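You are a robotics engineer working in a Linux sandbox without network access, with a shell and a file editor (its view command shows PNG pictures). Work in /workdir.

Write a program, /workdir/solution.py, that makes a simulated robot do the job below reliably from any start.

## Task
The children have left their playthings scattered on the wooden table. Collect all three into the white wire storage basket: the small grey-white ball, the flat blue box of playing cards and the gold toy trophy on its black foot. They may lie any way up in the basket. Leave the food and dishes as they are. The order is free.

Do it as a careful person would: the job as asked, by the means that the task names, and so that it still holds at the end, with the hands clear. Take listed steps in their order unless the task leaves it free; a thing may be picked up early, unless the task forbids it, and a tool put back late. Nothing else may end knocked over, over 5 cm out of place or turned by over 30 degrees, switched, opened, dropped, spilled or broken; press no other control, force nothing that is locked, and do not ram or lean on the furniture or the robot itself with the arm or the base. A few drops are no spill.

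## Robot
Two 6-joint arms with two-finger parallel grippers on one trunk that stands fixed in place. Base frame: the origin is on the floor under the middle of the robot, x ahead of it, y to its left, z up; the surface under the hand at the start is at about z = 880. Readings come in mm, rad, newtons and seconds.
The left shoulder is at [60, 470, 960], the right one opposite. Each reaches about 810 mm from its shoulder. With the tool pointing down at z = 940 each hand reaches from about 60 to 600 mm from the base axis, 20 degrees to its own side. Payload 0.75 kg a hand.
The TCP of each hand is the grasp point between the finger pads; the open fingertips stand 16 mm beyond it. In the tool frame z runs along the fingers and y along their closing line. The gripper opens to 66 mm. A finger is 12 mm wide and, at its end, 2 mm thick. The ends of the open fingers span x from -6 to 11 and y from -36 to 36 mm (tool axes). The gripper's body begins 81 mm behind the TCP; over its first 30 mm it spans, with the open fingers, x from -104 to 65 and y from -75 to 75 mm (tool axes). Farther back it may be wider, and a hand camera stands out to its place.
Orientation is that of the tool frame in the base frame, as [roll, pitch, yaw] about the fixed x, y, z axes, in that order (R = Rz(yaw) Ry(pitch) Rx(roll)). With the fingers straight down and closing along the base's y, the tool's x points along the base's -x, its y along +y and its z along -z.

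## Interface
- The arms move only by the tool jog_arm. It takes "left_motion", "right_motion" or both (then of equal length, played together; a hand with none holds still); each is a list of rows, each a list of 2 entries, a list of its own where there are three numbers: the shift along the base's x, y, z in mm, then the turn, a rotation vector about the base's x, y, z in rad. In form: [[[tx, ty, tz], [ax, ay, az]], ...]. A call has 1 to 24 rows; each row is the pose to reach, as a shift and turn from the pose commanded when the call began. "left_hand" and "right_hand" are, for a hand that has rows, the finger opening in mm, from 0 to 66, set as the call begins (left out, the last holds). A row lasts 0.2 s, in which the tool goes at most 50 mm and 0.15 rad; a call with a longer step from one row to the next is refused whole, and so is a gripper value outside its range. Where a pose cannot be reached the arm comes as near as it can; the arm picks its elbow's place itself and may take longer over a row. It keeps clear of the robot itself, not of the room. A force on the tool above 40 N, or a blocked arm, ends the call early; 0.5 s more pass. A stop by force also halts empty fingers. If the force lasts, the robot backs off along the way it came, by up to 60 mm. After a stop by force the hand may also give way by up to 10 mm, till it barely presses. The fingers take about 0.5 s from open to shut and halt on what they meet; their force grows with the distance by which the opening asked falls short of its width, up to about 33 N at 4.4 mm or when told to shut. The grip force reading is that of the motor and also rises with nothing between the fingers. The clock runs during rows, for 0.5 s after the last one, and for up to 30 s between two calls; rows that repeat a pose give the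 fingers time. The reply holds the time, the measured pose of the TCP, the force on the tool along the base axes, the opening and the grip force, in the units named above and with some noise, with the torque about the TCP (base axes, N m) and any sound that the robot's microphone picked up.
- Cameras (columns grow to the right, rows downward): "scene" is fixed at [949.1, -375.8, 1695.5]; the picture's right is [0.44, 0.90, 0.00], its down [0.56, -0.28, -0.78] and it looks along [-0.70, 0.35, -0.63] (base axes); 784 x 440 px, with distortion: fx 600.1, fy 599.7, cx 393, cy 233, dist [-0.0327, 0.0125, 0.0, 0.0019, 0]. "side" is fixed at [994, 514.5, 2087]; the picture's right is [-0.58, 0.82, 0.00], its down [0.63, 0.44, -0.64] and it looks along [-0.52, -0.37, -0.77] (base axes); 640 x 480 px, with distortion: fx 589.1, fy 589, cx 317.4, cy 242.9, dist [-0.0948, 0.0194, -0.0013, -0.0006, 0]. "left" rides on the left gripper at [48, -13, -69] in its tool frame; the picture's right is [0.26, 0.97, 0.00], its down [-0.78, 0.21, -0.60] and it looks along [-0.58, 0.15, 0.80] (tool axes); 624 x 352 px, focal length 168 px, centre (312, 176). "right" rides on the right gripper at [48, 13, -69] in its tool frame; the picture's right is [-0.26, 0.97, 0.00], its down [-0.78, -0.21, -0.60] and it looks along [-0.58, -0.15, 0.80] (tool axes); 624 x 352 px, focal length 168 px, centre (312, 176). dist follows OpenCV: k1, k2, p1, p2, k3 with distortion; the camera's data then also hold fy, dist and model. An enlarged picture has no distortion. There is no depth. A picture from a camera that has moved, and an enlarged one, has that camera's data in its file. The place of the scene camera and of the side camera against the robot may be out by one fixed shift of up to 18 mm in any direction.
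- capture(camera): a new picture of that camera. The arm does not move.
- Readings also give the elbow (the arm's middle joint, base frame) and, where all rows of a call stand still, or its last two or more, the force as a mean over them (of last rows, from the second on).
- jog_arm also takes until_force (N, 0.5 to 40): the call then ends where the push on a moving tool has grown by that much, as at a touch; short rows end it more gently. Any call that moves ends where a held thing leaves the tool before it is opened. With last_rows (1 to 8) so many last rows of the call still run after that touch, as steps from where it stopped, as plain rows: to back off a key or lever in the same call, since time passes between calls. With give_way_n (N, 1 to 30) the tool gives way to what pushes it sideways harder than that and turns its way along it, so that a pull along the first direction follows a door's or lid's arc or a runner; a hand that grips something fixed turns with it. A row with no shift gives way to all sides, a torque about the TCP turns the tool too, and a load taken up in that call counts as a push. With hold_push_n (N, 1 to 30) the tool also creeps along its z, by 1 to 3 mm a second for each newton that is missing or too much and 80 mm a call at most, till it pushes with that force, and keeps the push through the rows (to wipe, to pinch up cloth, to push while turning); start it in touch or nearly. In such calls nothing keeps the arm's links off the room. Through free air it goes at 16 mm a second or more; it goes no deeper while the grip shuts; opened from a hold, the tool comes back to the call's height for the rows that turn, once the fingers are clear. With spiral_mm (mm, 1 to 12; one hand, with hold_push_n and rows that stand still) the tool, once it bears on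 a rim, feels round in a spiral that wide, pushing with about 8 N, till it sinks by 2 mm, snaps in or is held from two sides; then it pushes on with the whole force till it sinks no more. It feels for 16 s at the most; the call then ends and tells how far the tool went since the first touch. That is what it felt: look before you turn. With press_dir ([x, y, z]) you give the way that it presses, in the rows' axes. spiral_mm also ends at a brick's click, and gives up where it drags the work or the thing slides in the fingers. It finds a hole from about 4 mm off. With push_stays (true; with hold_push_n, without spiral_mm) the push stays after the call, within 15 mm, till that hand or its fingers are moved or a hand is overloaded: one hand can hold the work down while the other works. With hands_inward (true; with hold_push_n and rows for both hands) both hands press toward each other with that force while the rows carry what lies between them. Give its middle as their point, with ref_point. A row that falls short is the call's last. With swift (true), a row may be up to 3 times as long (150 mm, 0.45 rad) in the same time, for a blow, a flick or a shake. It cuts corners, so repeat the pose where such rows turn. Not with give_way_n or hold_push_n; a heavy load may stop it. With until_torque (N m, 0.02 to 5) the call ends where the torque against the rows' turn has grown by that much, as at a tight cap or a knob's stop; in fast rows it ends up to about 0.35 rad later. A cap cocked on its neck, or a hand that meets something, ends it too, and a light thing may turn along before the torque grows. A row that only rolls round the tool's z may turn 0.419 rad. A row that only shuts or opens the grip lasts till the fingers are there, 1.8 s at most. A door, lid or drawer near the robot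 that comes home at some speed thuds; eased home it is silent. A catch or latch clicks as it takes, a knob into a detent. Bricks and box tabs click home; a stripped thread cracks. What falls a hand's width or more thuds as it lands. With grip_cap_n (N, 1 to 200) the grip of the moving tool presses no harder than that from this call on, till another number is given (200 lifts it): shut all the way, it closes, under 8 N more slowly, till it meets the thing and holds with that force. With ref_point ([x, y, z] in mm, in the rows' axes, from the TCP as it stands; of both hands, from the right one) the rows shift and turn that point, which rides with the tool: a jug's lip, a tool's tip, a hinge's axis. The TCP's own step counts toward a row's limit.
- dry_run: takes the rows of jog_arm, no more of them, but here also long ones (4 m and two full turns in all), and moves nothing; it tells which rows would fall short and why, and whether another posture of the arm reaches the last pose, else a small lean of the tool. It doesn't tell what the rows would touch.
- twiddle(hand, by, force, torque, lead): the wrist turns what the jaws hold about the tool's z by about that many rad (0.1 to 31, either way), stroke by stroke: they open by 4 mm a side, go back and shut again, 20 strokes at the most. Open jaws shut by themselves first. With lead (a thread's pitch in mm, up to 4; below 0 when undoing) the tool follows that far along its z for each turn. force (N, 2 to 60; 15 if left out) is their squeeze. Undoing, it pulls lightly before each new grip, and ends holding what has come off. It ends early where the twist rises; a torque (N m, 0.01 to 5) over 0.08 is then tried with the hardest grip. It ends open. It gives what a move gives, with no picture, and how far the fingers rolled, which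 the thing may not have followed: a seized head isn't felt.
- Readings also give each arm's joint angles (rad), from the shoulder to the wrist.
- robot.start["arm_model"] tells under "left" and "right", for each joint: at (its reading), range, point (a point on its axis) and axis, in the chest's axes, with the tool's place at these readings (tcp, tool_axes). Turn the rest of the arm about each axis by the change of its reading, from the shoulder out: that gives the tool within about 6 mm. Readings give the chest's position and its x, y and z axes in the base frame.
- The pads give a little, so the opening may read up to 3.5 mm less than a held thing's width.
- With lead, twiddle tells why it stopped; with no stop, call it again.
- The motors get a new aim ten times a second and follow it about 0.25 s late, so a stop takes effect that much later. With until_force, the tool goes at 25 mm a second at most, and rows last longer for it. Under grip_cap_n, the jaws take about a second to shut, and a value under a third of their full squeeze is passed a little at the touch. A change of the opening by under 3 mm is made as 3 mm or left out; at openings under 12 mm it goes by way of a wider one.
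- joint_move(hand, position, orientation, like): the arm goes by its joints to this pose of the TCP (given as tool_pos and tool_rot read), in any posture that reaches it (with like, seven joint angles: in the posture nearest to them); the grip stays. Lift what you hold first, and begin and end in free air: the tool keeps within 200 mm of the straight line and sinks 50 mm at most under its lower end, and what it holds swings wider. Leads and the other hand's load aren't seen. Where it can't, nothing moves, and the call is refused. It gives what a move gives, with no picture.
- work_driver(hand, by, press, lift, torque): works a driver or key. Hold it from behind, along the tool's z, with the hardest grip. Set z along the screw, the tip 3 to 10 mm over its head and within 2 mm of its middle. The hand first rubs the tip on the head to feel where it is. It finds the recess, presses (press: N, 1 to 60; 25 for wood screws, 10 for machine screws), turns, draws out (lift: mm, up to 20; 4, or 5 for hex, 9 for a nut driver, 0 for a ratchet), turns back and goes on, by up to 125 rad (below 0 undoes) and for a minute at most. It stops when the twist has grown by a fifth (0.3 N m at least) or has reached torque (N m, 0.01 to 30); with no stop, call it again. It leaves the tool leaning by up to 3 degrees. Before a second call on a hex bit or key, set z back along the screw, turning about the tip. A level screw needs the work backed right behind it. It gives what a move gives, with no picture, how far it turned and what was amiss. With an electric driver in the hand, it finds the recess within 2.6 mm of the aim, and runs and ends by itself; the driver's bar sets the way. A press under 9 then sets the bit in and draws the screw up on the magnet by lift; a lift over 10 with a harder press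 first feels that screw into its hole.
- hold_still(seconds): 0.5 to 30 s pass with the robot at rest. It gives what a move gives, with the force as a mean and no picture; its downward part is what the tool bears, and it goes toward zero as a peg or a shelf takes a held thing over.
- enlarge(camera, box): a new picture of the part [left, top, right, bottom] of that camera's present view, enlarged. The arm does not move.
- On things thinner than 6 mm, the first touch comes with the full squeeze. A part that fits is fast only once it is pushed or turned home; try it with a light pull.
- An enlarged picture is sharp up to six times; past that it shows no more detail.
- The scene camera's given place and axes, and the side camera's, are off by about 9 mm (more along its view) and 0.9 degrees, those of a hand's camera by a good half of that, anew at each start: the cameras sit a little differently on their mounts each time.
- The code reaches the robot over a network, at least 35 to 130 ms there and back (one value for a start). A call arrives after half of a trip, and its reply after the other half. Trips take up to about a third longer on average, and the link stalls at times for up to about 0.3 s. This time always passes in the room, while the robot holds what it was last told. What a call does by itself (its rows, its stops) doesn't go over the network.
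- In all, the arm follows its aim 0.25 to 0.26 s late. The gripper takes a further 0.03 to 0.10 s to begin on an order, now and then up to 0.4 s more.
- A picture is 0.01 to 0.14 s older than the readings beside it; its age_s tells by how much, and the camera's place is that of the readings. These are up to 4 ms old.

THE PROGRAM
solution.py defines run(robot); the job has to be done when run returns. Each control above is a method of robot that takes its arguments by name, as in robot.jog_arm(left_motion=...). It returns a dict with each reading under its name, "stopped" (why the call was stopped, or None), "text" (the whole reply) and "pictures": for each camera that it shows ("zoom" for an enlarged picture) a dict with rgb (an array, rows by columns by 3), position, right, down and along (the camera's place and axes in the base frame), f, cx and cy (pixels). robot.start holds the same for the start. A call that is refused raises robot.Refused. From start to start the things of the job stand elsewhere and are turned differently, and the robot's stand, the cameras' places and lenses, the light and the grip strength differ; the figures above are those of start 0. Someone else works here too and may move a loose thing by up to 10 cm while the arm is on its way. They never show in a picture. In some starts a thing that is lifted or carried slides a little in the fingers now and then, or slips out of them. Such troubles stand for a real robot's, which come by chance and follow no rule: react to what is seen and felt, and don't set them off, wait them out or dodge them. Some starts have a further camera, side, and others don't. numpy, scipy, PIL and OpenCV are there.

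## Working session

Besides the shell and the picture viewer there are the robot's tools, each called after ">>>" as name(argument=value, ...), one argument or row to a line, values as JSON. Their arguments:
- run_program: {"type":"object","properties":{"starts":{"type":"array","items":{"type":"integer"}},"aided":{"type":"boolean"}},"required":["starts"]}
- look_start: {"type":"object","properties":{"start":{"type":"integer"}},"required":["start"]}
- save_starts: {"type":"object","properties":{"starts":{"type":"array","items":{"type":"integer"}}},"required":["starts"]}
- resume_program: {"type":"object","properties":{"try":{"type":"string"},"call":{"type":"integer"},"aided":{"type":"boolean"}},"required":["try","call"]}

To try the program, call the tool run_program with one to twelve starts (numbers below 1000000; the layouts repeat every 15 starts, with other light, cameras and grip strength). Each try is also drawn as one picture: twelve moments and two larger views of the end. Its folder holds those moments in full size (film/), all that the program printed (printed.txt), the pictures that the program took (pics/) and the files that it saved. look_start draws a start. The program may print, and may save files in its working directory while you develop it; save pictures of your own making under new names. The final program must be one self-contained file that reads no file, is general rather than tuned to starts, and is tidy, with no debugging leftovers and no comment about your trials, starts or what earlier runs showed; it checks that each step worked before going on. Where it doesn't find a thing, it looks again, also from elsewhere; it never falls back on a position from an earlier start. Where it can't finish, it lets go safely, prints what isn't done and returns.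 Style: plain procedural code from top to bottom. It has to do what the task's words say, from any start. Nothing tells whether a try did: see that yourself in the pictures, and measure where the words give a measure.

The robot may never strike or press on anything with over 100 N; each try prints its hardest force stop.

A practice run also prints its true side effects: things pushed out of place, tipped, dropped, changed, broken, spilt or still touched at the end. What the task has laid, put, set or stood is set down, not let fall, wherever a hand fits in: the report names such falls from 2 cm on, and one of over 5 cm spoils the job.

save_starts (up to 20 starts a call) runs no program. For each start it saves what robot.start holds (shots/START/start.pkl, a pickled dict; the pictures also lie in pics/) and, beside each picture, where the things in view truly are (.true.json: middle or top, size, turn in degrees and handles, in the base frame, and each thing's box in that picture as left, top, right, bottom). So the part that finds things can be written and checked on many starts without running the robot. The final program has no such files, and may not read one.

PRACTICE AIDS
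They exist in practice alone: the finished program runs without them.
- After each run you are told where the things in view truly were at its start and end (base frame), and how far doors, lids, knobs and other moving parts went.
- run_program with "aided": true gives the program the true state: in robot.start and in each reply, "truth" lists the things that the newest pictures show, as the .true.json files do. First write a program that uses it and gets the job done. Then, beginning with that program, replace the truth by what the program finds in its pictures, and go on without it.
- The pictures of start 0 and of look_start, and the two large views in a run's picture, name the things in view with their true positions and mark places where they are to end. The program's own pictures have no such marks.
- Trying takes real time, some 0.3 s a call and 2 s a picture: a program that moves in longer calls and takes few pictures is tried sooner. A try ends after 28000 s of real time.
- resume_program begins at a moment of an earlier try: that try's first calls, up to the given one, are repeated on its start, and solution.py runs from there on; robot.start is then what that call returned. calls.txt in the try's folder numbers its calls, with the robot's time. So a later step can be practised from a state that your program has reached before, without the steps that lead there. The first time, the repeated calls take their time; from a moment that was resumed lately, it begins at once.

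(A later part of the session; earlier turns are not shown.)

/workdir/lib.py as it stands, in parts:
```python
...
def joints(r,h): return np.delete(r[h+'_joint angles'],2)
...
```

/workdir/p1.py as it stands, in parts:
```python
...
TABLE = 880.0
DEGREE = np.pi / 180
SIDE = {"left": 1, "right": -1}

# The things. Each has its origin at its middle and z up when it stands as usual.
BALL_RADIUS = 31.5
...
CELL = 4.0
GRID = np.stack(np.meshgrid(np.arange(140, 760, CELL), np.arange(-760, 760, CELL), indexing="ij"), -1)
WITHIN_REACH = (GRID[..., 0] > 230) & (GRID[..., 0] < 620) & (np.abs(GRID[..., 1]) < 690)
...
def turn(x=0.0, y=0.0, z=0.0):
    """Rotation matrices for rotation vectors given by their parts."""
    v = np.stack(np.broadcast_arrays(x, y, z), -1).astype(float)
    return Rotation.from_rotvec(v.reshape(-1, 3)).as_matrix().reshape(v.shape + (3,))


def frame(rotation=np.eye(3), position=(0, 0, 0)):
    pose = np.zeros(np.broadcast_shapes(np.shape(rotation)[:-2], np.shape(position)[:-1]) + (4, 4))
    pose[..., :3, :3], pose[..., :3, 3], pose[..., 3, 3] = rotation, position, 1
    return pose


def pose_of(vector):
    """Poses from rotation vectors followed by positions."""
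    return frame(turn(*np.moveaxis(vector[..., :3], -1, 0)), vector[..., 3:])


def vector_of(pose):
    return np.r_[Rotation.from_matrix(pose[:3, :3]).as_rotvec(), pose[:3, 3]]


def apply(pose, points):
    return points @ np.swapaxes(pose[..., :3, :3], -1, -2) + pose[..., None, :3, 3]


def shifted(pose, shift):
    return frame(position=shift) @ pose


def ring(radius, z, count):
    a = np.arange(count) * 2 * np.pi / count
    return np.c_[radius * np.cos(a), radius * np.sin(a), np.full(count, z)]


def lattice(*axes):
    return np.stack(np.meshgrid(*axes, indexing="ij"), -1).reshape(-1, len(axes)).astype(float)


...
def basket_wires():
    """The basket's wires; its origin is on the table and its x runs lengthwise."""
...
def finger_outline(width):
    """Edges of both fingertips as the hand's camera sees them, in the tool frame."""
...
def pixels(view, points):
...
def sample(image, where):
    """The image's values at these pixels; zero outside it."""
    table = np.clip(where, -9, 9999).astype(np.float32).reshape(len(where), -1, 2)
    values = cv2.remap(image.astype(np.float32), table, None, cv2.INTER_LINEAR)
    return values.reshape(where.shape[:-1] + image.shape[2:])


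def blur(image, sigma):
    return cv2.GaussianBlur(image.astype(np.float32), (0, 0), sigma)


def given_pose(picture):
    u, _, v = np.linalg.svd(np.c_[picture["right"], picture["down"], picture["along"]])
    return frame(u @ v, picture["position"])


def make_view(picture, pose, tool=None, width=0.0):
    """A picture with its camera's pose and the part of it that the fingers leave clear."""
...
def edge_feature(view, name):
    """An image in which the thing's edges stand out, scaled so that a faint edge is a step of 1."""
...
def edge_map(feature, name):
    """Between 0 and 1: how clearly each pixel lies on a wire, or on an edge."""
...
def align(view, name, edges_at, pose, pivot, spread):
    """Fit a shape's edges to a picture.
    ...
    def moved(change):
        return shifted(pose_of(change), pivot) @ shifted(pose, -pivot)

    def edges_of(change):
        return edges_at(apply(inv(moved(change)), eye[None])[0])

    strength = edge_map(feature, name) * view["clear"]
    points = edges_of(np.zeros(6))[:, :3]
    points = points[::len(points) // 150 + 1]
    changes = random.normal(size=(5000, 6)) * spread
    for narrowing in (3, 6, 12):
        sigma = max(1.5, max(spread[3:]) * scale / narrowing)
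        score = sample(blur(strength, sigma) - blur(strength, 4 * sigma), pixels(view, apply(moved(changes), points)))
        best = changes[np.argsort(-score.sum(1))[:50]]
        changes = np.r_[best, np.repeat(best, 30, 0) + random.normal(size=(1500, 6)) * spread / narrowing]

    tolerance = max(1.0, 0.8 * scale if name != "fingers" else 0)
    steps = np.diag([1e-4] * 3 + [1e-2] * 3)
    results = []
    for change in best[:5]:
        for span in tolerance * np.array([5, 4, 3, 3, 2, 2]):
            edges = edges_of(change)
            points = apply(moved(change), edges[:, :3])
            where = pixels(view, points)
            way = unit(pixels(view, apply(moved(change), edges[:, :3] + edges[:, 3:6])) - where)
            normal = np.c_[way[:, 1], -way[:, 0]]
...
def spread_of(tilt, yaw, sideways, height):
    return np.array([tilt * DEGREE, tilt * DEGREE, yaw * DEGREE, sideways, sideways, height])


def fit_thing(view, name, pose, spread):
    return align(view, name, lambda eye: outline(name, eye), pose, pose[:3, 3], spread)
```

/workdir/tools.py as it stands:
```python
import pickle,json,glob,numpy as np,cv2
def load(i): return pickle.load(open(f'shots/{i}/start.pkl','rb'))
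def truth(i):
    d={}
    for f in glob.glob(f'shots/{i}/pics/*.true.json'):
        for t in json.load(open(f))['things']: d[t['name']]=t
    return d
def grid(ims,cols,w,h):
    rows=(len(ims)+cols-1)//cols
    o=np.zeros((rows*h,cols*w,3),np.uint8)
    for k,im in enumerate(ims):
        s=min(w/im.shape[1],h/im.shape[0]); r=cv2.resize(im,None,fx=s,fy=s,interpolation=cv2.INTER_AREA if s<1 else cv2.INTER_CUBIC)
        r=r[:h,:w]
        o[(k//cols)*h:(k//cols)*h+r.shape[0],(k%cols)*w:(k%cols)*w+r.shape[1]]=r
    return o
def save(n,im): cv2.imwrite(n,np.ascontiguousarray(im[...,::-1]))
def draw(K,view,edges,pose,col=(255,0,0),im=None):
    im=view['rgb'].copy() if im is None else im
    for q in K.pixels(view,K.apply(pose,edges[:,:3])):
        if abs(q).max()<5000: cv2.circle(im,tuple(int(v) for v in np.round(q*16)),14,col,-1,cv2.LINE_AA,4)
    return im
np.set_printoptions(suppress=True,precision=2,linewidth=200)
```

```bash
cd /workdir && cat > p2.py <<'E'


# ---------------------------------------------------------------- searching the table

def top_view(view, image, height):
    """The image as it falls on the level plane at this height over the table."""
    return sample(image, pixels(view, np.dstack([GRID, np.full(GRID.shape[:2], TABLE + height)])))


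def colour_classes(view):
    """Masks of the pixels that have the table's colour, and each toy's, judged against the table."""
    red, green, blue = np.moveaxis(np.log(blur(view["rgb"], 0.8) + 4), -1, 0)
    cool = blue - red
    wooden = (cool < -0.35) & (cool > -1.3) & (green < red) & (green > red - 0.45) & (red > 4.3) & (view["clear"] > 0)
    table = (top_view(view, wooden, 0) > 0.99) & WITHIN_REACH
    if table.sum() < 200:
        return None
    cool, warm, light = (v - np.median(top_view(view, v, 0)[table]) for v in (cool, red - green, red))
    classes = {
        "wood": (cool > -0.4) & (cool < 0.16) & (np.abs(warm) < 0.14) & (light > -1.0),
        "blue": (cool > 1.2) & (light > -3.2),
        "grey": (cool > 0.18) & (cool < 0.9) & (light > -0.9),
        "gold": (cool < -0.35) & (warm < 0.4) & (light > -1.9),
        "black": light < -1.3,
    }
    return {key: mask & (view["clear"] > 0) for key, mask in classes.items()}


def patterns(name):
    """Each way in which a toy can rest: its pose over the origin, the turns worth trying, and its colours."""
    if name == "ball":
        return [(frame(position=[0, 0, 31]), [0], [("grey", np.r_[ring(10, 0, 6), ring(22, 0, 12)])], ring(58, 0, 24))]
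    if name == "box":
        face = lattice(np.linspace(-38, 38, 6), np.linspace(-25, 25, 5), [10])
        around = np.r_[lattice([-58, 58], np.linspace(-30, 30, 5), [10]), lattice(np.linspace(-45, 45, 7), [-45, 45], [10])]
        return [(frame(position=[0, 0, 10]), range(0, 180, 12), [("blue", face)], around)]
    cup = np.r_[ring(4, -30, 4), ring(5, 0, 4), ring(14, 35, 6), ring(16, 65, 6)]
    upright = [("gold", cup), ("black", ring(20, -60, 12))]
    lying_cup = np.r_[lattice([0], [0], [-35, -25, -15, -5, 5]), lattice([0], [-16, 0, 16], [30, 48, 66])]
    lying = [("gold", lying_cup), ("black", lattice([0], [-20, -10, 0, 10, 20], [-68, -58]))]
    return [(frame(position=[0, 0, 75]), [0], upright, ring(52, -60, 24)),
            (frame(turn(y=np.pi / 2), [0, 0, 30]), range(0, 360, 15), lying, lattice([0], [-50, 50], range(-70, 71, 20)))]


def coverage(layer, points):
    """For each cell, the mean of layer(height) over these points, with the cell as their origin."""
    heights = np.round(points[:, 2] / 5) * 5
    reach = int(np.abs(points[:, :2]).max() / CELL) + 2
    total = 0
    for height in np.unique(heights):
        kernel = np.zeros((2 * reach + 1,) * 2, np.float32)
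        np.add.at(kernel, tuple(np.round(points[heights == height, :2] / CELL).astype(int).T + reach), 1 / len(points))
        total = total + cv2.filter2D(layer(height), -1, kernel, borderType=cv2.BORDER_CONSTANT)
    return total


def layers(view, image):
    """A function that gives the image's top view for a height, and keeps what it has worked out."""
    kept = {}

    def layer(height):
        if height not in kept:
            kept[height] = top_view(view, image, height)
        return kept[height]
    return layer


def best_cell(score, resting):
    cell = np.unravel_index(score.argmax(), score.shape)
    return float(score[cell]), shifted(resting, [*GRID[cell], TABLE])


def search_toy(views, name, allowed):
    """The pose on the allowed cells at which the pictures look most like the toy, and how much, from 0 to 1."""
    colours = [{key: layers(view, mask) for key, mask in view["classes"].items()} for view in views if view["classes"]]
    results = []
    for resting, yaws, parts, around in patterns(name):
        for yaw in yaws:
            pose = frame(turn(z=yaw * DEGREE)) @ resting
            scores = [np.zeros(GRID.shape[:2])] * 2
            for colour in colours:
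                inside = np.prod([0.1 + 0.9 * coverage(colour[key], apply(pose, points)) for key, points in parts], 0)
                outside = coverage(colour["wood"], apply(pose, around)) - coverage(colour[parts[0][0]], apply(pose, around))
                scores.append(inside * np.clip(0.35 + 0.65 * outside, 0, 1))
            results.append(best_cell(np.sort(scores, 0)[-2:].mean(0) * allowed, pose))
    return max(results, key=lambda result: result[0])


def search_basket(view):
    """The basket's pose as one wide picture shows it, and the share of its wires that were met."""
    wires = edge_map(edge_feature(view, "basket"), "basket") * view["clear"]
    layer = layers(view, blur(wires, 2) - blur(wires, 7))
    level = basket_wires()
    level = level[level[:, 5] == 0, :3]
    guesses = []
    for yaw in np.arange(0, 360, 4) * DEGREE:
        pose = frame(turn(z=yaw))
        guesses.append(best_cell(coverage(layer, apply(pose, level)) * WITHIN_REACH, pose))
    pose = max(guesses, key=lambda guess: guess[0])[1]
    fits = [fit_thing(view, "basket", pose @ frame(turn(z=yaw)), spread_of(1, 2, 8, 8)) for yaw in (0, np.pi)]
    return max(fits, key=lambda fit: fit[1] * fit[2])
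E
cat > tmp/t1.py <<'E'
import sys,time; sys.path.insert(0,'/workdir')
from tools import *
open('core.py','w').write(open('p1.py').read()+open('p2.py').read())
import core as K
for i in range(20):
    s=load(i); t=truth(i); b=t['freezer basket']; B=K.frame(K.turn(z=np.radians(b['yaw']+90)),[*b['centre'][:2],880]); out=[]
    for c in('scene','side'):
        p=s['pictures'][c]; v=K.make_view(p,K.given_pose(p)); t0=time.time()
        P,q,seen=K.search_basket(v); d=K.vector_of(np.linalg.inv(B)@P); d[:3]/=K.DEGREE
        out.append(f'{d.round(1)} {q:.2f} {seen:.2f} {time.time()-t0:.1f}s')
    print(i,*out)
E
python3 tmp/t1.py
```

```text
0 [  0.1   1.1   0.5 -16.2  -2.9  -3.7] 0.85 1.00 2.0s [-0.3  0.1 -0.1 -0.8  0.9 -5.7] 0.91 1.00 1.8s
1 [ 0.2 -0.  -0.2 -6.  -2.8 -4.3] 0.90 1.00 1.9s [  0.   -0.3  -0.3  -6.1 -19.9   3.5] 0.84 1.00 1.9s
2 [ -0.1  -0.2  -0.8 -21.1   8.9   6.2] 0.88 1.00 1.9s [ -0.1   0.1  -0.  -15.1  -0.7  -1.8] 0.84 1.00 1.9s
3 [ -0.1   0.1   0.4  -1.7 -22.7 -10.7] 0.81 1.00 1.8s [ 0.1  0.  -0.1  3.2 10.9 -0. ] 0.84 1.00 1.9s
4 [-0.4  0.2 -0.4  5.   1.5  8.2] 0.78 1.00 1.9s [ 0.3  0.5  0.4  5.4  4.  13.4] 0.82 1.00 1.9s
5 [  0.8  -0.4  -0.8 -11.1   9.8   0.3] 0.85 1.00 2.0s [  0.2   0.2  -0.8 -16.   -2.6   0.4] 0.85 1.00 1.9s
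6 [ -0.4  -0.    0.1  11.  -23.   -4.6] 0.76 1.00 1.8s [-0.  -0.3 -0.4 10.3 -8.1 -2.1] 0.85 1.00 1.7s
7 [-0.8 -0.4  0.2  4.7  4.8  4.2] 0.80 0.99 1.7s [-0.1 -0.2 -0.8 -3.4  8.7  5.4] 0.80 1.00 1.7s
8 [ -0.2  -0.2  -0.5   9.8 -13.1   5.1] 0.89 1.00 1.8s [ 0.1 -0.2  0.4 11.3 15.9  0.8] 0.78 1.00 2.0s
9 [ 0.  -0.2  0.2  5.5 -3.8 -2.1] 0.87 1.00 1.9s [ 0.4  0.2  0.1 -2.7 11.7  0.2] 0.83 1.00 1.8s
10 [ 0.  -0.1  0.4 -4.1 15.  -1.7] 0.85 1.00 1.6s [-0.  -0.   0.4 -8.  12.   0.1] 0.88 1.00 1.6s
11 [ 0.3 -0.3  0.1 23.4  8.6  3.1] 0.83 1.00 1.6s [-0.  -0.3 -0.2 12.6  6.7  6.1] 0.85 1.00 1.6s
12 [ -1.2  -1.    0.5  42.4 -26.6  -3.8] 0.87 1.00 1.6s [-0.1 -0.2 -0.3 22.6  8.2  1. ] 0.73 1.00 1.6s
13 [-0.1 -0.4 -0.2 -5.4 -3.5  8.5] 0.89 1.00 1.7s [ -0.4   0.6  -0.2 -18.9  -5.4   4.9] 0.62 1.00 1.7s
14 [ -0.5   0.1   0.1   2.2 -25.5  -1.7] 0.87 1.00 1.8s [ 0.2 -0.1  0.3 10.6 -8.   3.1] 0.82 1.00 2.0s
15 [-0.  -0.1  0.8 13.4 10.1 -1.3] 0.86 1.00 1.8s [-0.1  0.2 -0.  11.7 -2.8  7.5] 0.88 1.00 1.8s
16 [ 0.3 -0.7  0.1 15.  -4.7  4. ] 0.78 1.00 1.8s [-0.1 -0.  -0.3 20.9  1.1  4.1] 0.62 1.00 1.8s
17 [ 0.6 -0.6  0.1 14.   9.4  3.3] 0.82 0.99 1.7s [ 0.7  0.3 -0.1  2.1  9.3 -5.5] 0.76 1.00 1.7s
18 [  0.1  -0.2  -0.6 -10.7  15.5  -1.7] 0.87 1.00 1.7s [ -0.3  -0.1  -0.4  -6.5   8.  -11.2] 0.77 1.00 1.7s
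19 [  0.8   0.9   0.2   0.5   0.2 -13.5] 0.87 1.00 1.6s [ -0.3  -0.1   0.7  15.2 -12.   -2.8] 0.80 1.00 1.6s
```

```bash
cd /workdir && cat > p3.py <<'E'


# ---------------------------------------------------------------- the arms

def shoulder(hand):
    return np.array([60.0, 470.0 * SIDE[hand], 960.0])


def joint_angles(hand, pose):
    """Waist, shoulder, elbow and three wrist angles for tool poses; a stretched arm where they are too far."""
    x, y, z = np.moveaxis(pose[..., :3, 3] - HAND_LENGTH * pose[..., :3, 2] - shoulder(hand), -1, 0)
    waist = np.arctan2(y, x)
    bend = np.arccos(np.clip((x * x + y * y + z * z - UPPER_ARM ** 2 - FOREARM ** 2) / (2 * UPPER_ARM * FOREARM), -1, 1))
    lean = np.arctan2(np.hypot(x, y), z) - np.arctan2(FOREARM * np.sin(bend), UPPER_ARM + FOREARM * np.cos(bend))
    m = turn(y=-lean - bend) @ turn(z=-waist) @ pose[..., :3, :3]
    return np.stack([waist, lean, bend, np.arctan2(m[..., 1, 2], m[..., 0, 2]), np.arccos(np.clip(m[..., 2, 2], -1, 1)),
                     np.arctan2(m[..., 2, 1], -m[..., 2, 0])], -1)


def tool_pose(hand, angles):
    waist, lean, bend, twist, pitch, roll = np.moveaxis(angles, -1, 0)
    upper = turn(z=waist) @ turn(y=lean)
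    fore = upper @ turn(y=bend)
    tool = fore @ turn(z=twist) @ turn(y=pitch) @ turn(z=roll)
    return frame(tool, shoulder(hand) + UPPER_ARM * upper[..., 2] + FOREARM * fore[..., 2] + HAND_LENGTH * tool[..., 2])


def reachable(hand, pose):
    angles = joint_angles(hand, pose)
    return ((angles > JOINT_LOW) & (angles < JOINT_HIGH)).all(-1)


def pointing(yaw, tilt):
    """The tool's axes with the fingers down, tilted away from the hand's camera and then turned."""
    return turn(z=yaw) @ turn(y=-np.asarray(tilt)) @ np.diag([-1.0, 1.0, -1.0])


def read_pose(reply, hand):
    return frame(Rotation.from_euler("xyz", reply[hand + "_tool_rot"]).as_matrix(), reply[hand + "_tool_pos"])


def tool_now(state, hand):
    """Where the fingers truly are."""
    return read_pose(state["reply"], hand) @ state[hand]["misread"]


def way_between(hand, start, goal, step):
    """Poses along the straight line to the goal, turned as the joints would turn them."""
    angles = joint_angles(hand, np.array([start, goal]))
    count = int(max(norm(goal[:3, 3] - start[:3, 3]) / step, np.abs(angles[1] - angles[0]).max() * 250 / step)) + 1
    poses = tool_pose(hand, np.linspace(*angles, count + 1))
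    poses[:, :3, 3] = np.linspace(start[:3, 3], goal[:3, 3], count + 1)
    poses[-1] = goal
    return poses[1:]


def joint_lag(arm, angles):
    """How far each soft joint rests from its command after it has risen (row 0) and fallen (row 1)."""
    reach = UPPER_ARM * np.sin(angles[1]) + FOREARM * np.sin(angles[1] + angles[2])
    sag = np.array([0, 0.0046 * (reach - 255), 0.45, 0, 0, 0])
    friction = 0.9 * np.array([0.12, 0.25 + 0.0019 * reach, 0.55, 0.2, 0.3, 0.15])
    return np.array([sag - friction, sag + friction]) * DEGREE + arm["lag"]


def move(state, hand, goals, step=25.0, free=True, **options):
    """Take the fingers through these poses, with the joints' sag and friction made up for.

    A free move is one that touches nothing; it teaches the lag of the joints. Returns False if the move was stopped.
    """
    arm = state[hand]
    path = [read_pose(state["reply"], hand)]
    for goal in goals:
        path.extend(way_between(hand, path[-1], goal @ inv(arm["misread"]), step))
    wanted = joint_angles(hand, np.array(path))
    at, aim, run = wanted[0], joint_angles(hand, arm["command"]), np.zeros(6)
    commands = [arm["command"]]
    for angles in wanted[1:]:
        change = np.where(np.abs(angles - at) > 0.07 * DEGREE, angles - at, 0)
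        lag = joint_lag(arm, angles)
        aim = np.select([change > 0, change < 0], [angles - lag[0], angles - lag[1]], aim)
        at, run = at + change, np.where(change * run < 0, 0, run) + change
        command = tool_pose(hand, aim)
        jump = vector_of(inv(commands[-1]) @ command)
        count = int(max(norm(jump[:3]) / 0.14, norm(jump[3:]) / 45)) + 1
        commands.extend(commands[-1] @ pose_of(np.linspace(0, jump, count + 1)[1:]))
    commands.append(commands[-1])
    for first in range(1, len(commands), 21):
        base, part = arm["command"], np.array(commands[first:first + 21])
        turns = Rotation.from_matrix(part[:, :3, :3] @ base[:3, :3].T).as_rotvec()
        rows = np.stack([part[:, :3, 3] - base[:3, 3], turns], 1).tolist()
        state["reply"] = state["robot"].jog_arm(**{hand + "_motion": rows}, **options)
        reached = joint_angles(hand, read_pose(state["reply"], hand))
        if state["reply"]["stopped"]:
            arm["command"], arm["adrift"] = tool_pose(hand, reached - joint_lag(arm, reached).mean(0)), True
            return False
        arm["command"] = part[-1]
    if free:
        rose = run > 0
        surprise = reached - aim - np.where(rose, *joint_lag(arm, reached))
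        surprise = np.clip(surprise, -DEGREE, DEGREE) * (np.abs(reached - wanted[0]) > 0.15 * DEGREE)
        arm["lag"] += surprise * np.where([rose, ~rose], 0.8, 0.4)
    return True


def settle(state, hand, goal, within=1.5):
    """Trim the fingers' place till it is this near to the goal."""
    for _ in range(3):
        if norm(tool_now(state, hand)[:3, 3] - goal[:3, 3]) < within:
            break
        if not move(state, hand, [goal]):
            return False
    return True


def set_fingers(state, hand, width):
    """Open or shut the fingers where they are, and tell how wide they then stand."""
    rows = [[[0, 0, 0], [0, 0, 0]]] * 4
    state["reply"] = state["robot"].jog_arm(**{hand + "_motion": rows, hand + "_hand": width})
    return state["reply"][hand + "_width"]


# ---------------------------------------------------------------- cameras

def view_of(state, camera, picture=None):
    """A picture of this camera (or none yet) with the camera's true pose."""
    picture = picture or state["robot"].start["pictures"][camera]
    if camera not in SIDE:
        return make_view(picture, state["fixed"][camera])
    tool = tool_now(state, camera)
    return make_view(picture, tool @ state[camera]["camera"], tool, state["reply"][camera + "_width"])


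def look(state, camera):
    view = view_of(state, camera, state["robot"].capture(camera=camera)["pictures"][camera])
    view["classes"] = colour_classes(view)
    return view


def look_closely(state, camera, points):
    """An enlarged picture that takes in these points."""
    wide = view_of(state, camera)
    size = np.array(wide["rgb"].shape[1::-1], float)
    where = np.clip(pixels(wide, points), 0, size)
    part = size * np.clip((np.ptp(where, axis=0) / size).max(), 0.2, 0.95)
    corner = np.clip((where.min(0) + where.max(0) - part) / 2, 0, size - part)
    box = np.r_[corner, corner + part].round().astype(int).tolist()
    return view_of(state, camera, state["robot"].enlarge(camera=camera, box=box)["pictures"]["zoom"])


def calibrate_camera(state, hand):
    """Find how the hand's camera truly sits, from where it shows the open fingertips."""
    tool, edges = tool_now(state, hand), finger_outline(state["reply"][hand + "_width"])
    view = look_closely(state, hand, apply(tool, lattice([-25, 22], [-48, 48], [8])))
    view["clear"][:] = 1
    fitted, share, _ = align(view, "fingers", lambda eye: edges, tool, view["pose"][:3, 3], spread_of(0.4, 0.4, 6, 6))
    if share < 0.6:
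        return False
    state[hand]["camera"] = inv(fitted) @ view["pose"]
    return True


def calibrate_arms(state):
    """From all sightings of the basket, work out its pose and how far each tool is from where it is read."""
    def unpack(x):
        basket = shifted(frame(turn(z=x[0])) @ frame(state["rough basket"][:3, :3]), [x[1], x[2], TABLE])
        return basket, {"left": pose_of(x[3:9]), "right": pose_of(x[9:])}

    prior = np.r_[0, state["rough basket"][:2, 3], np.zeros(12)]
    doubt = np.r_[1.5 * DEGREE, 20, 20, np.tile(spread_of(3, 3, 3, 3), 2)]

    def misfit(x):
        basket, misread = unpack(x)
        errors = [vector_of(inv(read @ misread[hand]) @ basket @ inv(seen)) / spread_of(0.5, 0.5, 2, 2)
                  for hand, read, seen in state["sightings"]]
        return np.concatenate(errors + [(x - prior) / doubt])

    state["basket"], misread = unpack(least_squares(misfit, prior, x_scale=doubt, loss="soft_l1").x)
    for hand in SIDE:
        state[hand]["misread"] = misread[hand]
E
python3 - <<'E'
s=open('/workdir/p1.py').read()
s=s.replace('''# The things. Each''','''# The arms, and the joint ranges that plans keep to.
UPPER_ARM, FOREARM, HAND_LENGTH = 305.9, 300.0, 199.8
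JOINT_LOW = np.array([-1.5, -0.9, 0.35, -1.7, 0.3, -2.9])
JOINT_HIGH = np.array([1.5, 1.33, 2.6, 1.7, 2.1, 2.9])

# The things. Each''')
open('/workdir/p1.py','w').write(s)
E
cat > dev.py <<'E'
import sys,pickle,time,importlib; sys.path.insert(0,'/workdir')
import numpy as np, cv2
np.set_printoptions(suppress=True,precision=1,linewidth=200)
import core as K
def tr(r,name):
    for t in r.get('truth') or []:
        if t['name']==name: return t
def base_state(robot):
    s={'robot':robot,'reply':robot.start,'fixed':{},'sightings':[]}
    for h in K.SIDE:
        T=K.read_pose(robot.start,h)
        s[h]=dict(command=T,lag=np.zeros((2,6)),misread=np.eye(4),adrift=False,camera=np.linalg.inv(T)@K.given_pose(robot.start['pictures'][h]))
    for c,p in robot.start['pictures'].items():
        if c not in K.SIDE: s['fixed'][c]=K.given_pose(p)
    return s
def vec(T): 
    v=K.vector_of(T); v[:3]/=K.DEGREE; return v
def level(P): return K.frame(K.turn(z=np.arctan2(P[1,0],P[0,0])),[*P[:2,3],880])
def prepare(robot,log):
    s=base_state(robot)
    fits={c:K.search_basket(K.view_of(s,c)) for c in s['fixed']}
    s['basket']=s['rough basket']=level(fits['scene'][0])
    for h in K.SIDE:
        c0=s[h]['camera']; ok=K.calibrate_camera(s,h); print(h,'cal',ok,vec(s[h]['camera']@np.linalg.inv(c0)))
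        sg=K.SIDE[h]; B=s['basket'][:3,3]
        for k,goal in enumerate((K.frame(K.pointing(-sg*1.0,0.45),[B[0]-70,B[1]+sg*230,1170]),K.frame(K.pointing(-sg*.15,0.35),[310,sg*390,1180]))):
            K.move(s,h,[goal]); print(' err',(K.tool_now(s,h)-goal)[:3,3],K.reachable(h,goal))
            v=K.look(s,h); T=K.tool_now(s,h)
            P,q,seen=K.align(v,'basket',lambda e:K.basket_wires(),s['basket'],T[:3,3],K.spread_of(2.5,2.5,14,5) if k==0 else K.spread_of(1,1,4,4))
            print(' basket',round(q,2),round(seen,2),vec(np.linalg.inv(s['basket'])@P))
            if q>.5: s['sightings'].append((h,K.read_pose(s['reply'],h),np.linalg.inv(T)@P)); K.calibrate_arms(s)
            log.append((h,k,v,T))
    for c in fits: s['fixed'][c]=s['basket']@np.linalg.inv(fits[c][0])@s['fixed'][c]
    print('E',vec(s['left']['misread']),vec(s['right']['misread']),'basket',s['basket'][:2,3],tr(robot.start,'freezer basket') and tr(robot.start,'freezer basket')['centre'])
    return s
E
cat > solution.py <<'E'
import sys; sys.path.insert(0,'/workdir')
from dev import *
def run(robot):
    log=[]; s=prepare(robot,log)
    views=[K.look(s,c) for c in robot.start['pictures']]
    pickle.dump((views,log,s['basket']),open('log.pkl','wb'))
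    h='right'; R=K.pointing(0,0.3)
    def show(tag): print(tag,K.read_pose(s['reply'],h)[:3,3],'cmd',s[h]['command'][:3,3],'true',K.tool_now(s,h)[:3,3],s['reply']['right_wrist_force'],s['reply']['stopped'])
    for z in(1000,940,920,940,920):
        K.move(s,h,[K.frame(R,[400,-560,z])]); show(z)
    K.move(s,h,[K.frame(R,[400,-560,870])],step=5,until_force=8); show('press'); print(s['reply']['text'])
    K.set_fingers(s,h,66); show('still')
    for z in(940,1000,940):
        K.move(s,h,[K.frame(R,[400,-560,z])],free=False); show(z)
    c=s[h]['command']; s['reply']=robot.joint_move(hand=h,position=c[:3,3].tolist(),orientation=K.Rotation.from_matrix(c[:3,:3]).as_euler('xyz').tolist()); show('jm'); print(s['reply']['text'][:300])
    for z in(1000,940):
        K.move(s,h,[K.frame(R,[400,-560,z])],free=False); show(z)
E
cat p1.py p2.py p3.py > core.py
```

```text
(no output)
```

>>> run_program(
  starts=[0],
  aided=true,
)

```text
start 0: the program crashed; ended at 4 s after 1 calls; force stops 0; side effects: none; picture: runs/008_start0/film.png
truly, at the start (base frame, mm): dryer ball middle [342.0, -303.0, 911.0], turned 163.0 degrees; freezer basket middle [378.0, 46.0, 965.0], turned 6.0 degrees; playing card box middle [376.0, 403.0, 890.0], turned -6.0 degrees; trophy middle [481.0, 332.0, 955.0], turned -136.0 degrees; coffee cup middle [600.0, 390.0, 928.0], turned 90.0 degrees; kitchen scale tare button middle [604.0, -525.0, 899.0], slid to -0.0 (shut 0.0, open 2.0); table spoon middle [640.0, 480.0, 882.0], turned 95.0 degrees; red mug middle [598.0, 263.0, 926.0], turned -90.0 degrees
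truly, at the end (base frame, mm): dryer ball middle [342.0, -303.0, 911.0], turned 163.0 degrees; freezer basket middle [378.0, 46.0, 965.0], turned 6.0 degrees; playing card box middle [376.0, 403.0, 890.0], turned -6.0 degrees; trophy middle [481.0, 332.0, 955.0], turned -136.0 degrees; coffee cup middle [600.0, 390.0, 928.0], turned 90.0 degrees; kitchen scale tare button middle [604.0, -525.0, 899.0], slid to -0.0 (shut 0.0, open 2.0); table spoon middle [640.0, 480.0, 882.0], turned 95.0 degrees; red mug middle [598.0, 263.0, 926.0], turned -90.0 degrees
truly, parts that move: kitchen scale tare button slides from 0 (shut) to 2 (open) mm: -0 at the start, -0 to -0 on the way, -0 at the end
/workdir/core.py:228: RuntimeWarning: divide by zero encountered in scalar divide
  scale = view["f"] / norm(pivot - eye)
Traceback (most recent call last):
  File "solution.py", line 4, in run
    log=[]; s=prepare(robot,log)
              ~~~~~~~^^^^^^^^^^^
  File "/workdir/dev.py", line 24, in prepare
    c0=s[h]['camera']; ok=K.calibrate_camera(s,h); print(h,'cal',ok,vec(s[h]['camera']@np.linalg.inv(c0)))
                          ~~~~~~~~~~~~~~~~~~^^^^^
  File "/workdir/core.py", line 539, in calibrate_camera
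    fitted, share, _ = align(view, "fingers", lambda eye: edges, tool, view["pose"][:3, 3], spread_of(0.4, 0.4, 6, 6))
                       ~~~~~^^^^^^^^^^^^^^^^^^^^^^^^^^^^^^^^^^^^^^^^^^^^^^^^^^^^^^^^^^^^^^^^^^^^^^^^^^^^^^^^^^^^^^^^^^
  File "/workdir/core.py", line 243, in align
    score = sample(blur(strength, sigma) - blur(strength, 4 * sigma), pixels(view, apply(moved(changes), points)))
                   ~~~~^^^^^^^^^^^^^^^^^
  File "/workdir/core.py", line 166, in blur
    return cv2.GaussianBlur(image.astype(np.float32), (0, 0), sigma)
           ~~~~~~~~~~~~~~~~^^^^^^^^^^^^^^^^^^^^^^^^^^^^^^^^^^^^^^^^^
cv2.error: OpenCV(4.12.0) /io/opencv/modules/imgproc/src/smooth.dispatch.cpp:293: error: (-215:Assertion failed) ksize.width > 0 && ksize.width % 2 == 1 && ksize.height > 0 && ksize.height % 2 == 1 in function 'createGaussianKernels'
```

```bash
cd /workdir && python3 - <<'E'
s=open('p1.py').read()
s=s.replace('''    scale = view["f"] / norm(pivot - eye)
''','')
s=s.replace('''    changes = random.normal(size=(5000, 6)) * spread
    for narrowing in (3, 6, 12):
        sigma = max(1.5, max(spread[3:]) * scale / narrowing)
''','''    changes = random.normal(size=(5000, 6)) * spread
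    scatter = np.median(pixels(view, apply(moved(changes[:200]), points)).std(0))
    for narrowing in (3, 6, 12):
        sigma = max(1.5, scatter / narrowing / 1.5)
''')
s=s.replace('''    tolerance = max(1.0, 0.8 * scale if name != "fingers" else 0)
''','''    scale = view["f"] / np.median(norm(apply(pose, points) - eye, axis=1))
    tolerance = max(1.0, scale * (0.2 if name == "fingers" else 0.8))
''')
open('p1.py','w').write(s)
E
cat p1.py p2.py p3.py > core.py
```

```text
(no output)
```

>>> run_program(
  starts=[0],
  aided=true,
)

```text
start 0: the program ran to its end; ended at 37 s after 27 calls; force stops 0; side effects: none; picture: runs/009_start0/film.png
truly, at the start (base frame, mm): dryer ball middle [342.0, -303.0, 911.0], turned 163.0 degrees; freezer basket middle [378.0, 46.0, 965.0], turned 6.0 degrees; playing card box middle [376.0, 403.0, 890.0], turned -6.0 degrees; trophy middle [481.0, 332.0, 955.0], turned -136.0 degrees; coffee cup middle [600.0, 390.0, 928.0], turned 90.0 degrees; kitchen scale tare button middle [604.0, -525.0, 899.0], slid to -0.0 (shut 0.0, open 2.0); table spoon middle [640.0, 480.0, 882.0], turned 95.0 degrees; red mug middle [598.0, 263.0, 926.0], turned -90.0 degrees
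truly, at the end (base frame, mm): dryer ball middle [342.0, -303.0, 911.0], turned 163.0 degrees; freezer basket middle [378.0, 46.0, 965.0], turned 6.0 degrees; playing card box middle [376.0, 403.0, 890.0], turned -6.0 degrees; trophy middle [481.0, 332.0, 955.0], turned -136.0 degrees; kitchen scale tare button middle [604.0, -525.0, 899.0], slid to -0.0 (shut 0.0, open 2.0); kitchen scale middle [690.0, -470.0, 889.0], turned -90.0 degrees; mixing bowl middle [630.0, -250.0, 918.0], turned 90.0 degrees; coffee cup middle [600.0, 390.0, 928.0], turned 90.0 degrees; red mug middle [598.0, 263.0, 926.0], turned -90.0 degrees; table spoon middle [640.0, 480.0, 882.0], turned 95.0 degrees
truly, parts that move: kitchen scale tare button slides from 0 (shut) to 2 (open) mm: -0 at the start, -0 to -0 on the way, -0 at the end
  916.8] true [ 399.  -559.8  920.7] [2.0, 0.1, 7.6] None
940 [ 403.4 -559.3  941.7] cmd [ 408.9 -560.7  953.2] true [ 401.  -559.8  940.8] [0.7, -0.7, -10.4] None
920 [ 402.  -559.5  921.3] cmd [ 403.6 -559.9  916. ] true [ 399.6 -560.   920.3] [1.7, -1.1, 8.8] None
press [ 402.1 -559.7  899.1] cmd [ 406.3 -561.1  901.9] true [ 399.7 -560.2  898.1] [-2.9, 0.8, -3.9] stopped in row 7 (right hand): the force on the tool changed by as much as was asked; the commanded pose now lies on the row's line, as far along as the tool got
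clock: 27.9
left_tool_pos: [308.2, 391.4, 1179.6]
left_tool_rot: [-3.105, 0.328, 2.995]
left_wrist_force: [-1.7, 0.6, -1.4]
left_torque: [0.02, -0.17, 0.08]
left_width: 65.9
left_grip_force: 0.0
left_joint angles: [0.323, -0.466, 0.0, 1.648, -0.021, 1.632, 0.164]
left_elbow: [-18.0, 496.0, 1254.8]
right_tool_pos: [402.1, -559.7, 899.1]
right_tool_rot: [3.133, 0.318, 3.099]
right_wrist_force: [-2.9, 0.8, -3.9]
right_torque: [-0.17, -0.49, -0.08]
right_width: 65.9
right_grip_force: 0.0
right_joint angles: [-0.307, -0.037, 0.0, 2.222, 0.147, 0.658, -0.368]
right_elbow: [105.9, -485.0, 1262.0]
right joints allow a turn about the tool's z of: [3.316, -2.618]
chest position: [-0.0, -0.1, 960.2]
chest axes: [[1.0, 0.0, 0.0], [0.0, 1.0, -0.0001], [0.0, 0.0001, 1.0]]
stopped in row 7 (right hand): the force on the tool changed by as much as was asked; the commanded pose now lies on the row's line, as far along as the tool got
still [ 400.4 -558.7  899.7] cmd [ 406.3 -561.1  901.9] true [ 398.  -559.3  898.8] [-4.4, 2.8, -2.6] None
940 [ 400.1 -557.7  939.2] cmd [ 408.3 -560.8  952.4] true [ 397.6 -558.2  938.3] [2.1, 0.4, -11.2] None
1000 [ 400.5 -558.   999.1] cmd [ 406.4 -560.3 1012.8] true [ 398.  -558.5  998.2] [0.8, -0.2, -11.2] None
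940 [ 399.9 -558.8  939.7] cmd [ 404.2 -560.2  935.8] true [ 397.4 -559.3  938.8] [1.1, -0.8, 8.8] None
jm [ 403.4 -560.5  936.2] cmd [ 404.2 -560.2  935.8] true [ 400.9 -561.   935.3] [1.5, -2.0, 8.0] None
clock: 34.3
left_tool_pos: [308.2, 391.4, 1179.6]
left_tool_rot: [-3.105, 0.328, 2.995]
left_wrist_force: [-1.9, -1.0, -1.8]
left_torque: [0.06, -0.1, 0.02]
left_width: 65.9
left_grip_force: 0.1
left_joint angles: [0.323, -0.466, 0.0, 1.648, -0.019, 1.632, 0.164]
left_elbow: [-17.0, 496.0, 1255.2]
r
1000 [ 404.5 -558.6  997.4] cmd [ 406.4 -560.3 1012.8] true [ 402.  -559.1  996.5] [1.7, -1.2, -11.0] None
940 [ 402.6 -560.2  936. ] cmd [ 404.1 -560.7  935.8] true [ 400.1 -560.7  935.1] [0.9, 0.7, 8.6] None
```

```bash
cd /workdir && head -17 runs/009_start0/printed.txt | cut -c1-200
```

```text
left cal True [ 0.   0.  -0.  -5.5 -1.2  4.3]
 err [ 2.4 -1.8  0.4] True
 basket 0.68 0.8 [ 2.6  0.2 -1.2 13.9 18.7  1.5]
 err [-0.1  0.1 -1.3] True
 basket 0.83 0.52 [ 0.8 -0.9 -0.3  5.5  5.3 -5.9]
right cal True [-0.1  0.   0.2 -0.   2.  -3.8]
 err [ 0.4  0.6 -0.7] True
 basket 0.58 0.79 [  0.4  -1.3  -1.8   7.5 -10.3   6.1]
 err [ 0.   1.3 -1.8] True
 basket 0.47 0.49 [-0.3 -0.2 -0.1  0.4 -4.1  5.3]
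E [-2.3 -1.4 -0.2  1.3  0.8  0.8] [ 0.   0.7 -2.5  2.6 -0.7  0.1] basket [379.5  47.4] [378.0, 46.0, 965.0]
1000 [ 401.7 -562.2 1002.1] cmd [ 402.7 -562.6  998.9] true [ 399.3 -562.7 1001.1] [2.3, -0.1, 8.0] None
940 [ 401.8 -559.5  942.3] cmd [ 403.1 -559.4  937.9] true [ 399.4 -560.   941.4] [1.1, -0.2, 7.9] None
920 [ 401.4 -559.3  921.6] cmd [ 403.3 -559.5  916.8] true [ 399.  -559.8  920.7] [2.0, 0.1, 7.6] None
940 [ 403.4 -559.3  941.7] cmd [ 408.9 -560.7  953.2] true [ 401.  -559.8  940.8] [0.7, -0.7, -10.4] None
920 [ 402.  -559.5  921.3] cmd [ 403.6 -559.9  916. ] true [ 399.6 -560.   920.3] [1.7, -1.1, 8.8] None
press [ 402.1 -559.7  899.1] cmd [ 406.3 -561.1  901.9] true [ 399.7 -560.2  898.1] [-2.9, 0.8, -3.9] stopped in row 7 (right hand): the force on the tool changed by as much as was asked; the commande
```

```bash
cd /workdir && python3 - <<'E'
s=open('p3.py').read()
s=s.replace('''            arm["command"], arm["adrift"] = tool_pose(hand, reached - joint_lag(arm, reached).mean(0)), True
''','''            arm["lag"] -= arm["lag"].mean(0)
            arm["command"] = tool_pose(hand, reached - joint_lag(arm, reached).mean(0))
''')
open('p3.py','w').write(s)
E
cat p1.py p2.py p3.py > core.py
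cat > tmp/t2.py <<'E'
import sys,time; sys.path.insert(0,'/workdir')
from tools import *
import core as K
views,log,B=pickle.load(open('runs/009_start0/log.pkl','rb')); ims=[]
for h,k,v,T in log:
    t0=time.time(); P,q,seen=K.align(v,'basket',lambda e:K.basket_wires(),B,T[:3,3],K.spread_of(2.5,2.5,14,5)); print(q,seen,time.time()-t0)
    im=draw(K,v,K.basket_wires(),P); im[v['clear']==0]=im[v['clear']==0]//2+np.uint8([0,60,0]); ims.append(im)
save('tmp/a.png',grid(ims,2,936,528))
for n in('ball','box','trophy'):
    t0=time.time(); sc,P=K.search_toy(views,n,K.WITHIN_REACH); print(n,round(sc,2),P[:3,3],P[:3,0],time.time()-t0)
E
python3 tmp/t2.py
```

```text
0.6850220264317181 0.7978910369068541 0.29053592681884766
0.8277027027027027 0.5202108963093146 0.23745489120483398
0.5838926174496645 0.7855887521968365 0.22114777565002441
0.46785714285714286 0.492091388400703 0.21807217597961426
ball 0.95 [ 352. -300.  911.] [1. 0. 0.] 0.05281400680541992
box 0.9 [376. 404. 890.] [0.1  0.99 0.  ] 0.5735580921173096
trophy 0.71 [480. 332. 955.] [1. 0. 0.] 1.4046804904937744
```

View /workdir/tmp/a.png

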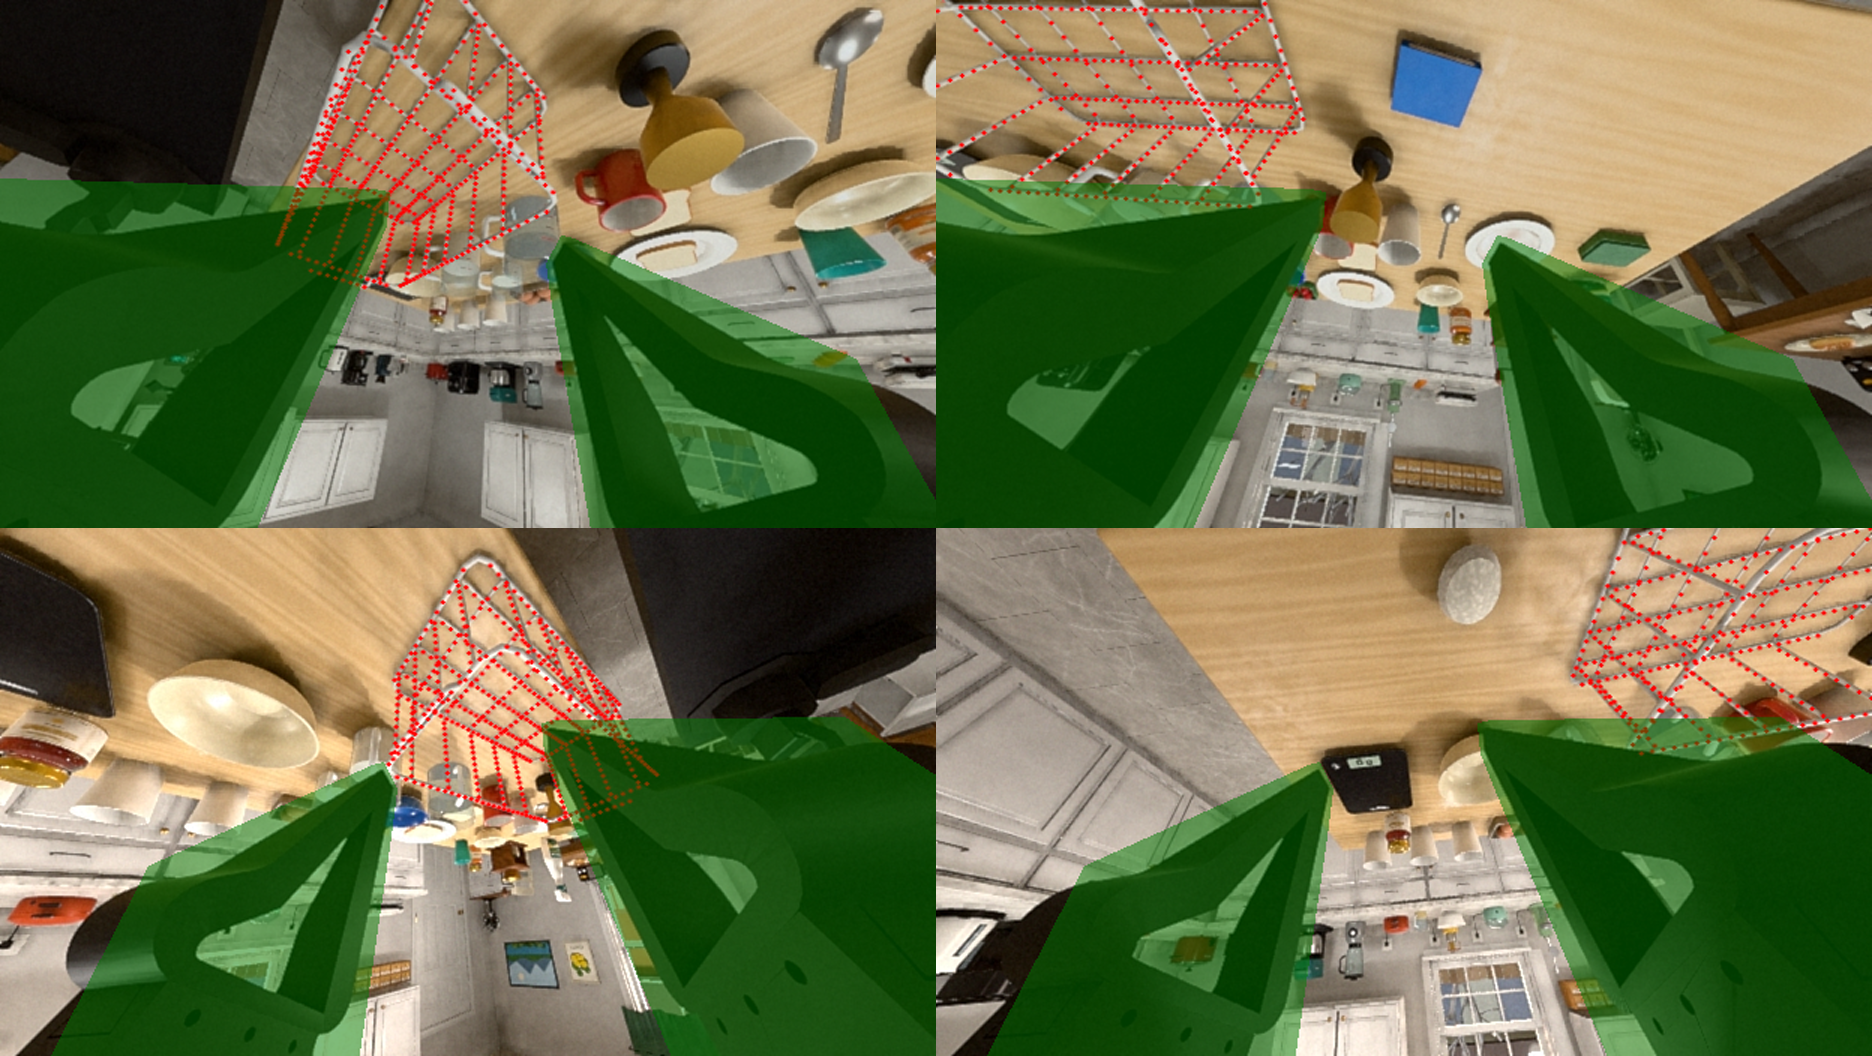

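```bash
cd /workdir && cat > tmp/t3.py <<'E'
import sys,time; sys.path.insert(0,'/workdir')
from tools import *
import core as K
views,log,B=pickle.load(open('runs/009_start0/log.pkl','rb'))
for k in (0,.3,.5,.7):
    def ef(view,name):
        rgb=K.blur(view['rgb'],.6); return (np.log(rgb[...,2:]+25)-k*np.log(rgb[...,:1]+25))/.03
    K.edge_feature=ef
    o=[K.align(v,'basket',lambda e:K.basket_wires(),B,T[:3,3],K.spread_of(2.5,2.5,14,5))[1] for h,_,v,T in log]
    for i in(3,6,12,13,16):
        s=load(i); b=truth(i)['freezer basket']; Bi=K.frame(K.turn(z=np.radians(b['yaw']+90)),[*b['centre'][:2],880])
        for c in s['pictures']:
            p=s['pictures'][c]
            if c in('scene','side'): o.append(K.fit_thing(K.make_view(p,K.given_pose(p)),'basket',Bi,K.spread_of(1,2,15,8))[1])
    print(k,np.array(o))
E
python3 tmp/t3.py
```

```text
0 [0.69 0.83 0.58 0.47 0.81 0.84 0.76 0.85 0.88 0.73 0.89 0.62 0.78 0.62]
0.3 [0.69 0.84 0.6  0.59 0.81 0.83 0.77 0.85 0.88 0.73 0.89 0.63 0.77 0.64]
0.5 [0.7  0.85 0.63 0.63 0.8  0.83 0.77 0.85 0.87 0.76 0.88 0.64 0.78 0.64]
0.7 [0.69 0.82 0.63 0.65 0.8  0.82 0.77 0.86 0.86 0.76 0.88 0.66 0.76 0.66]
```

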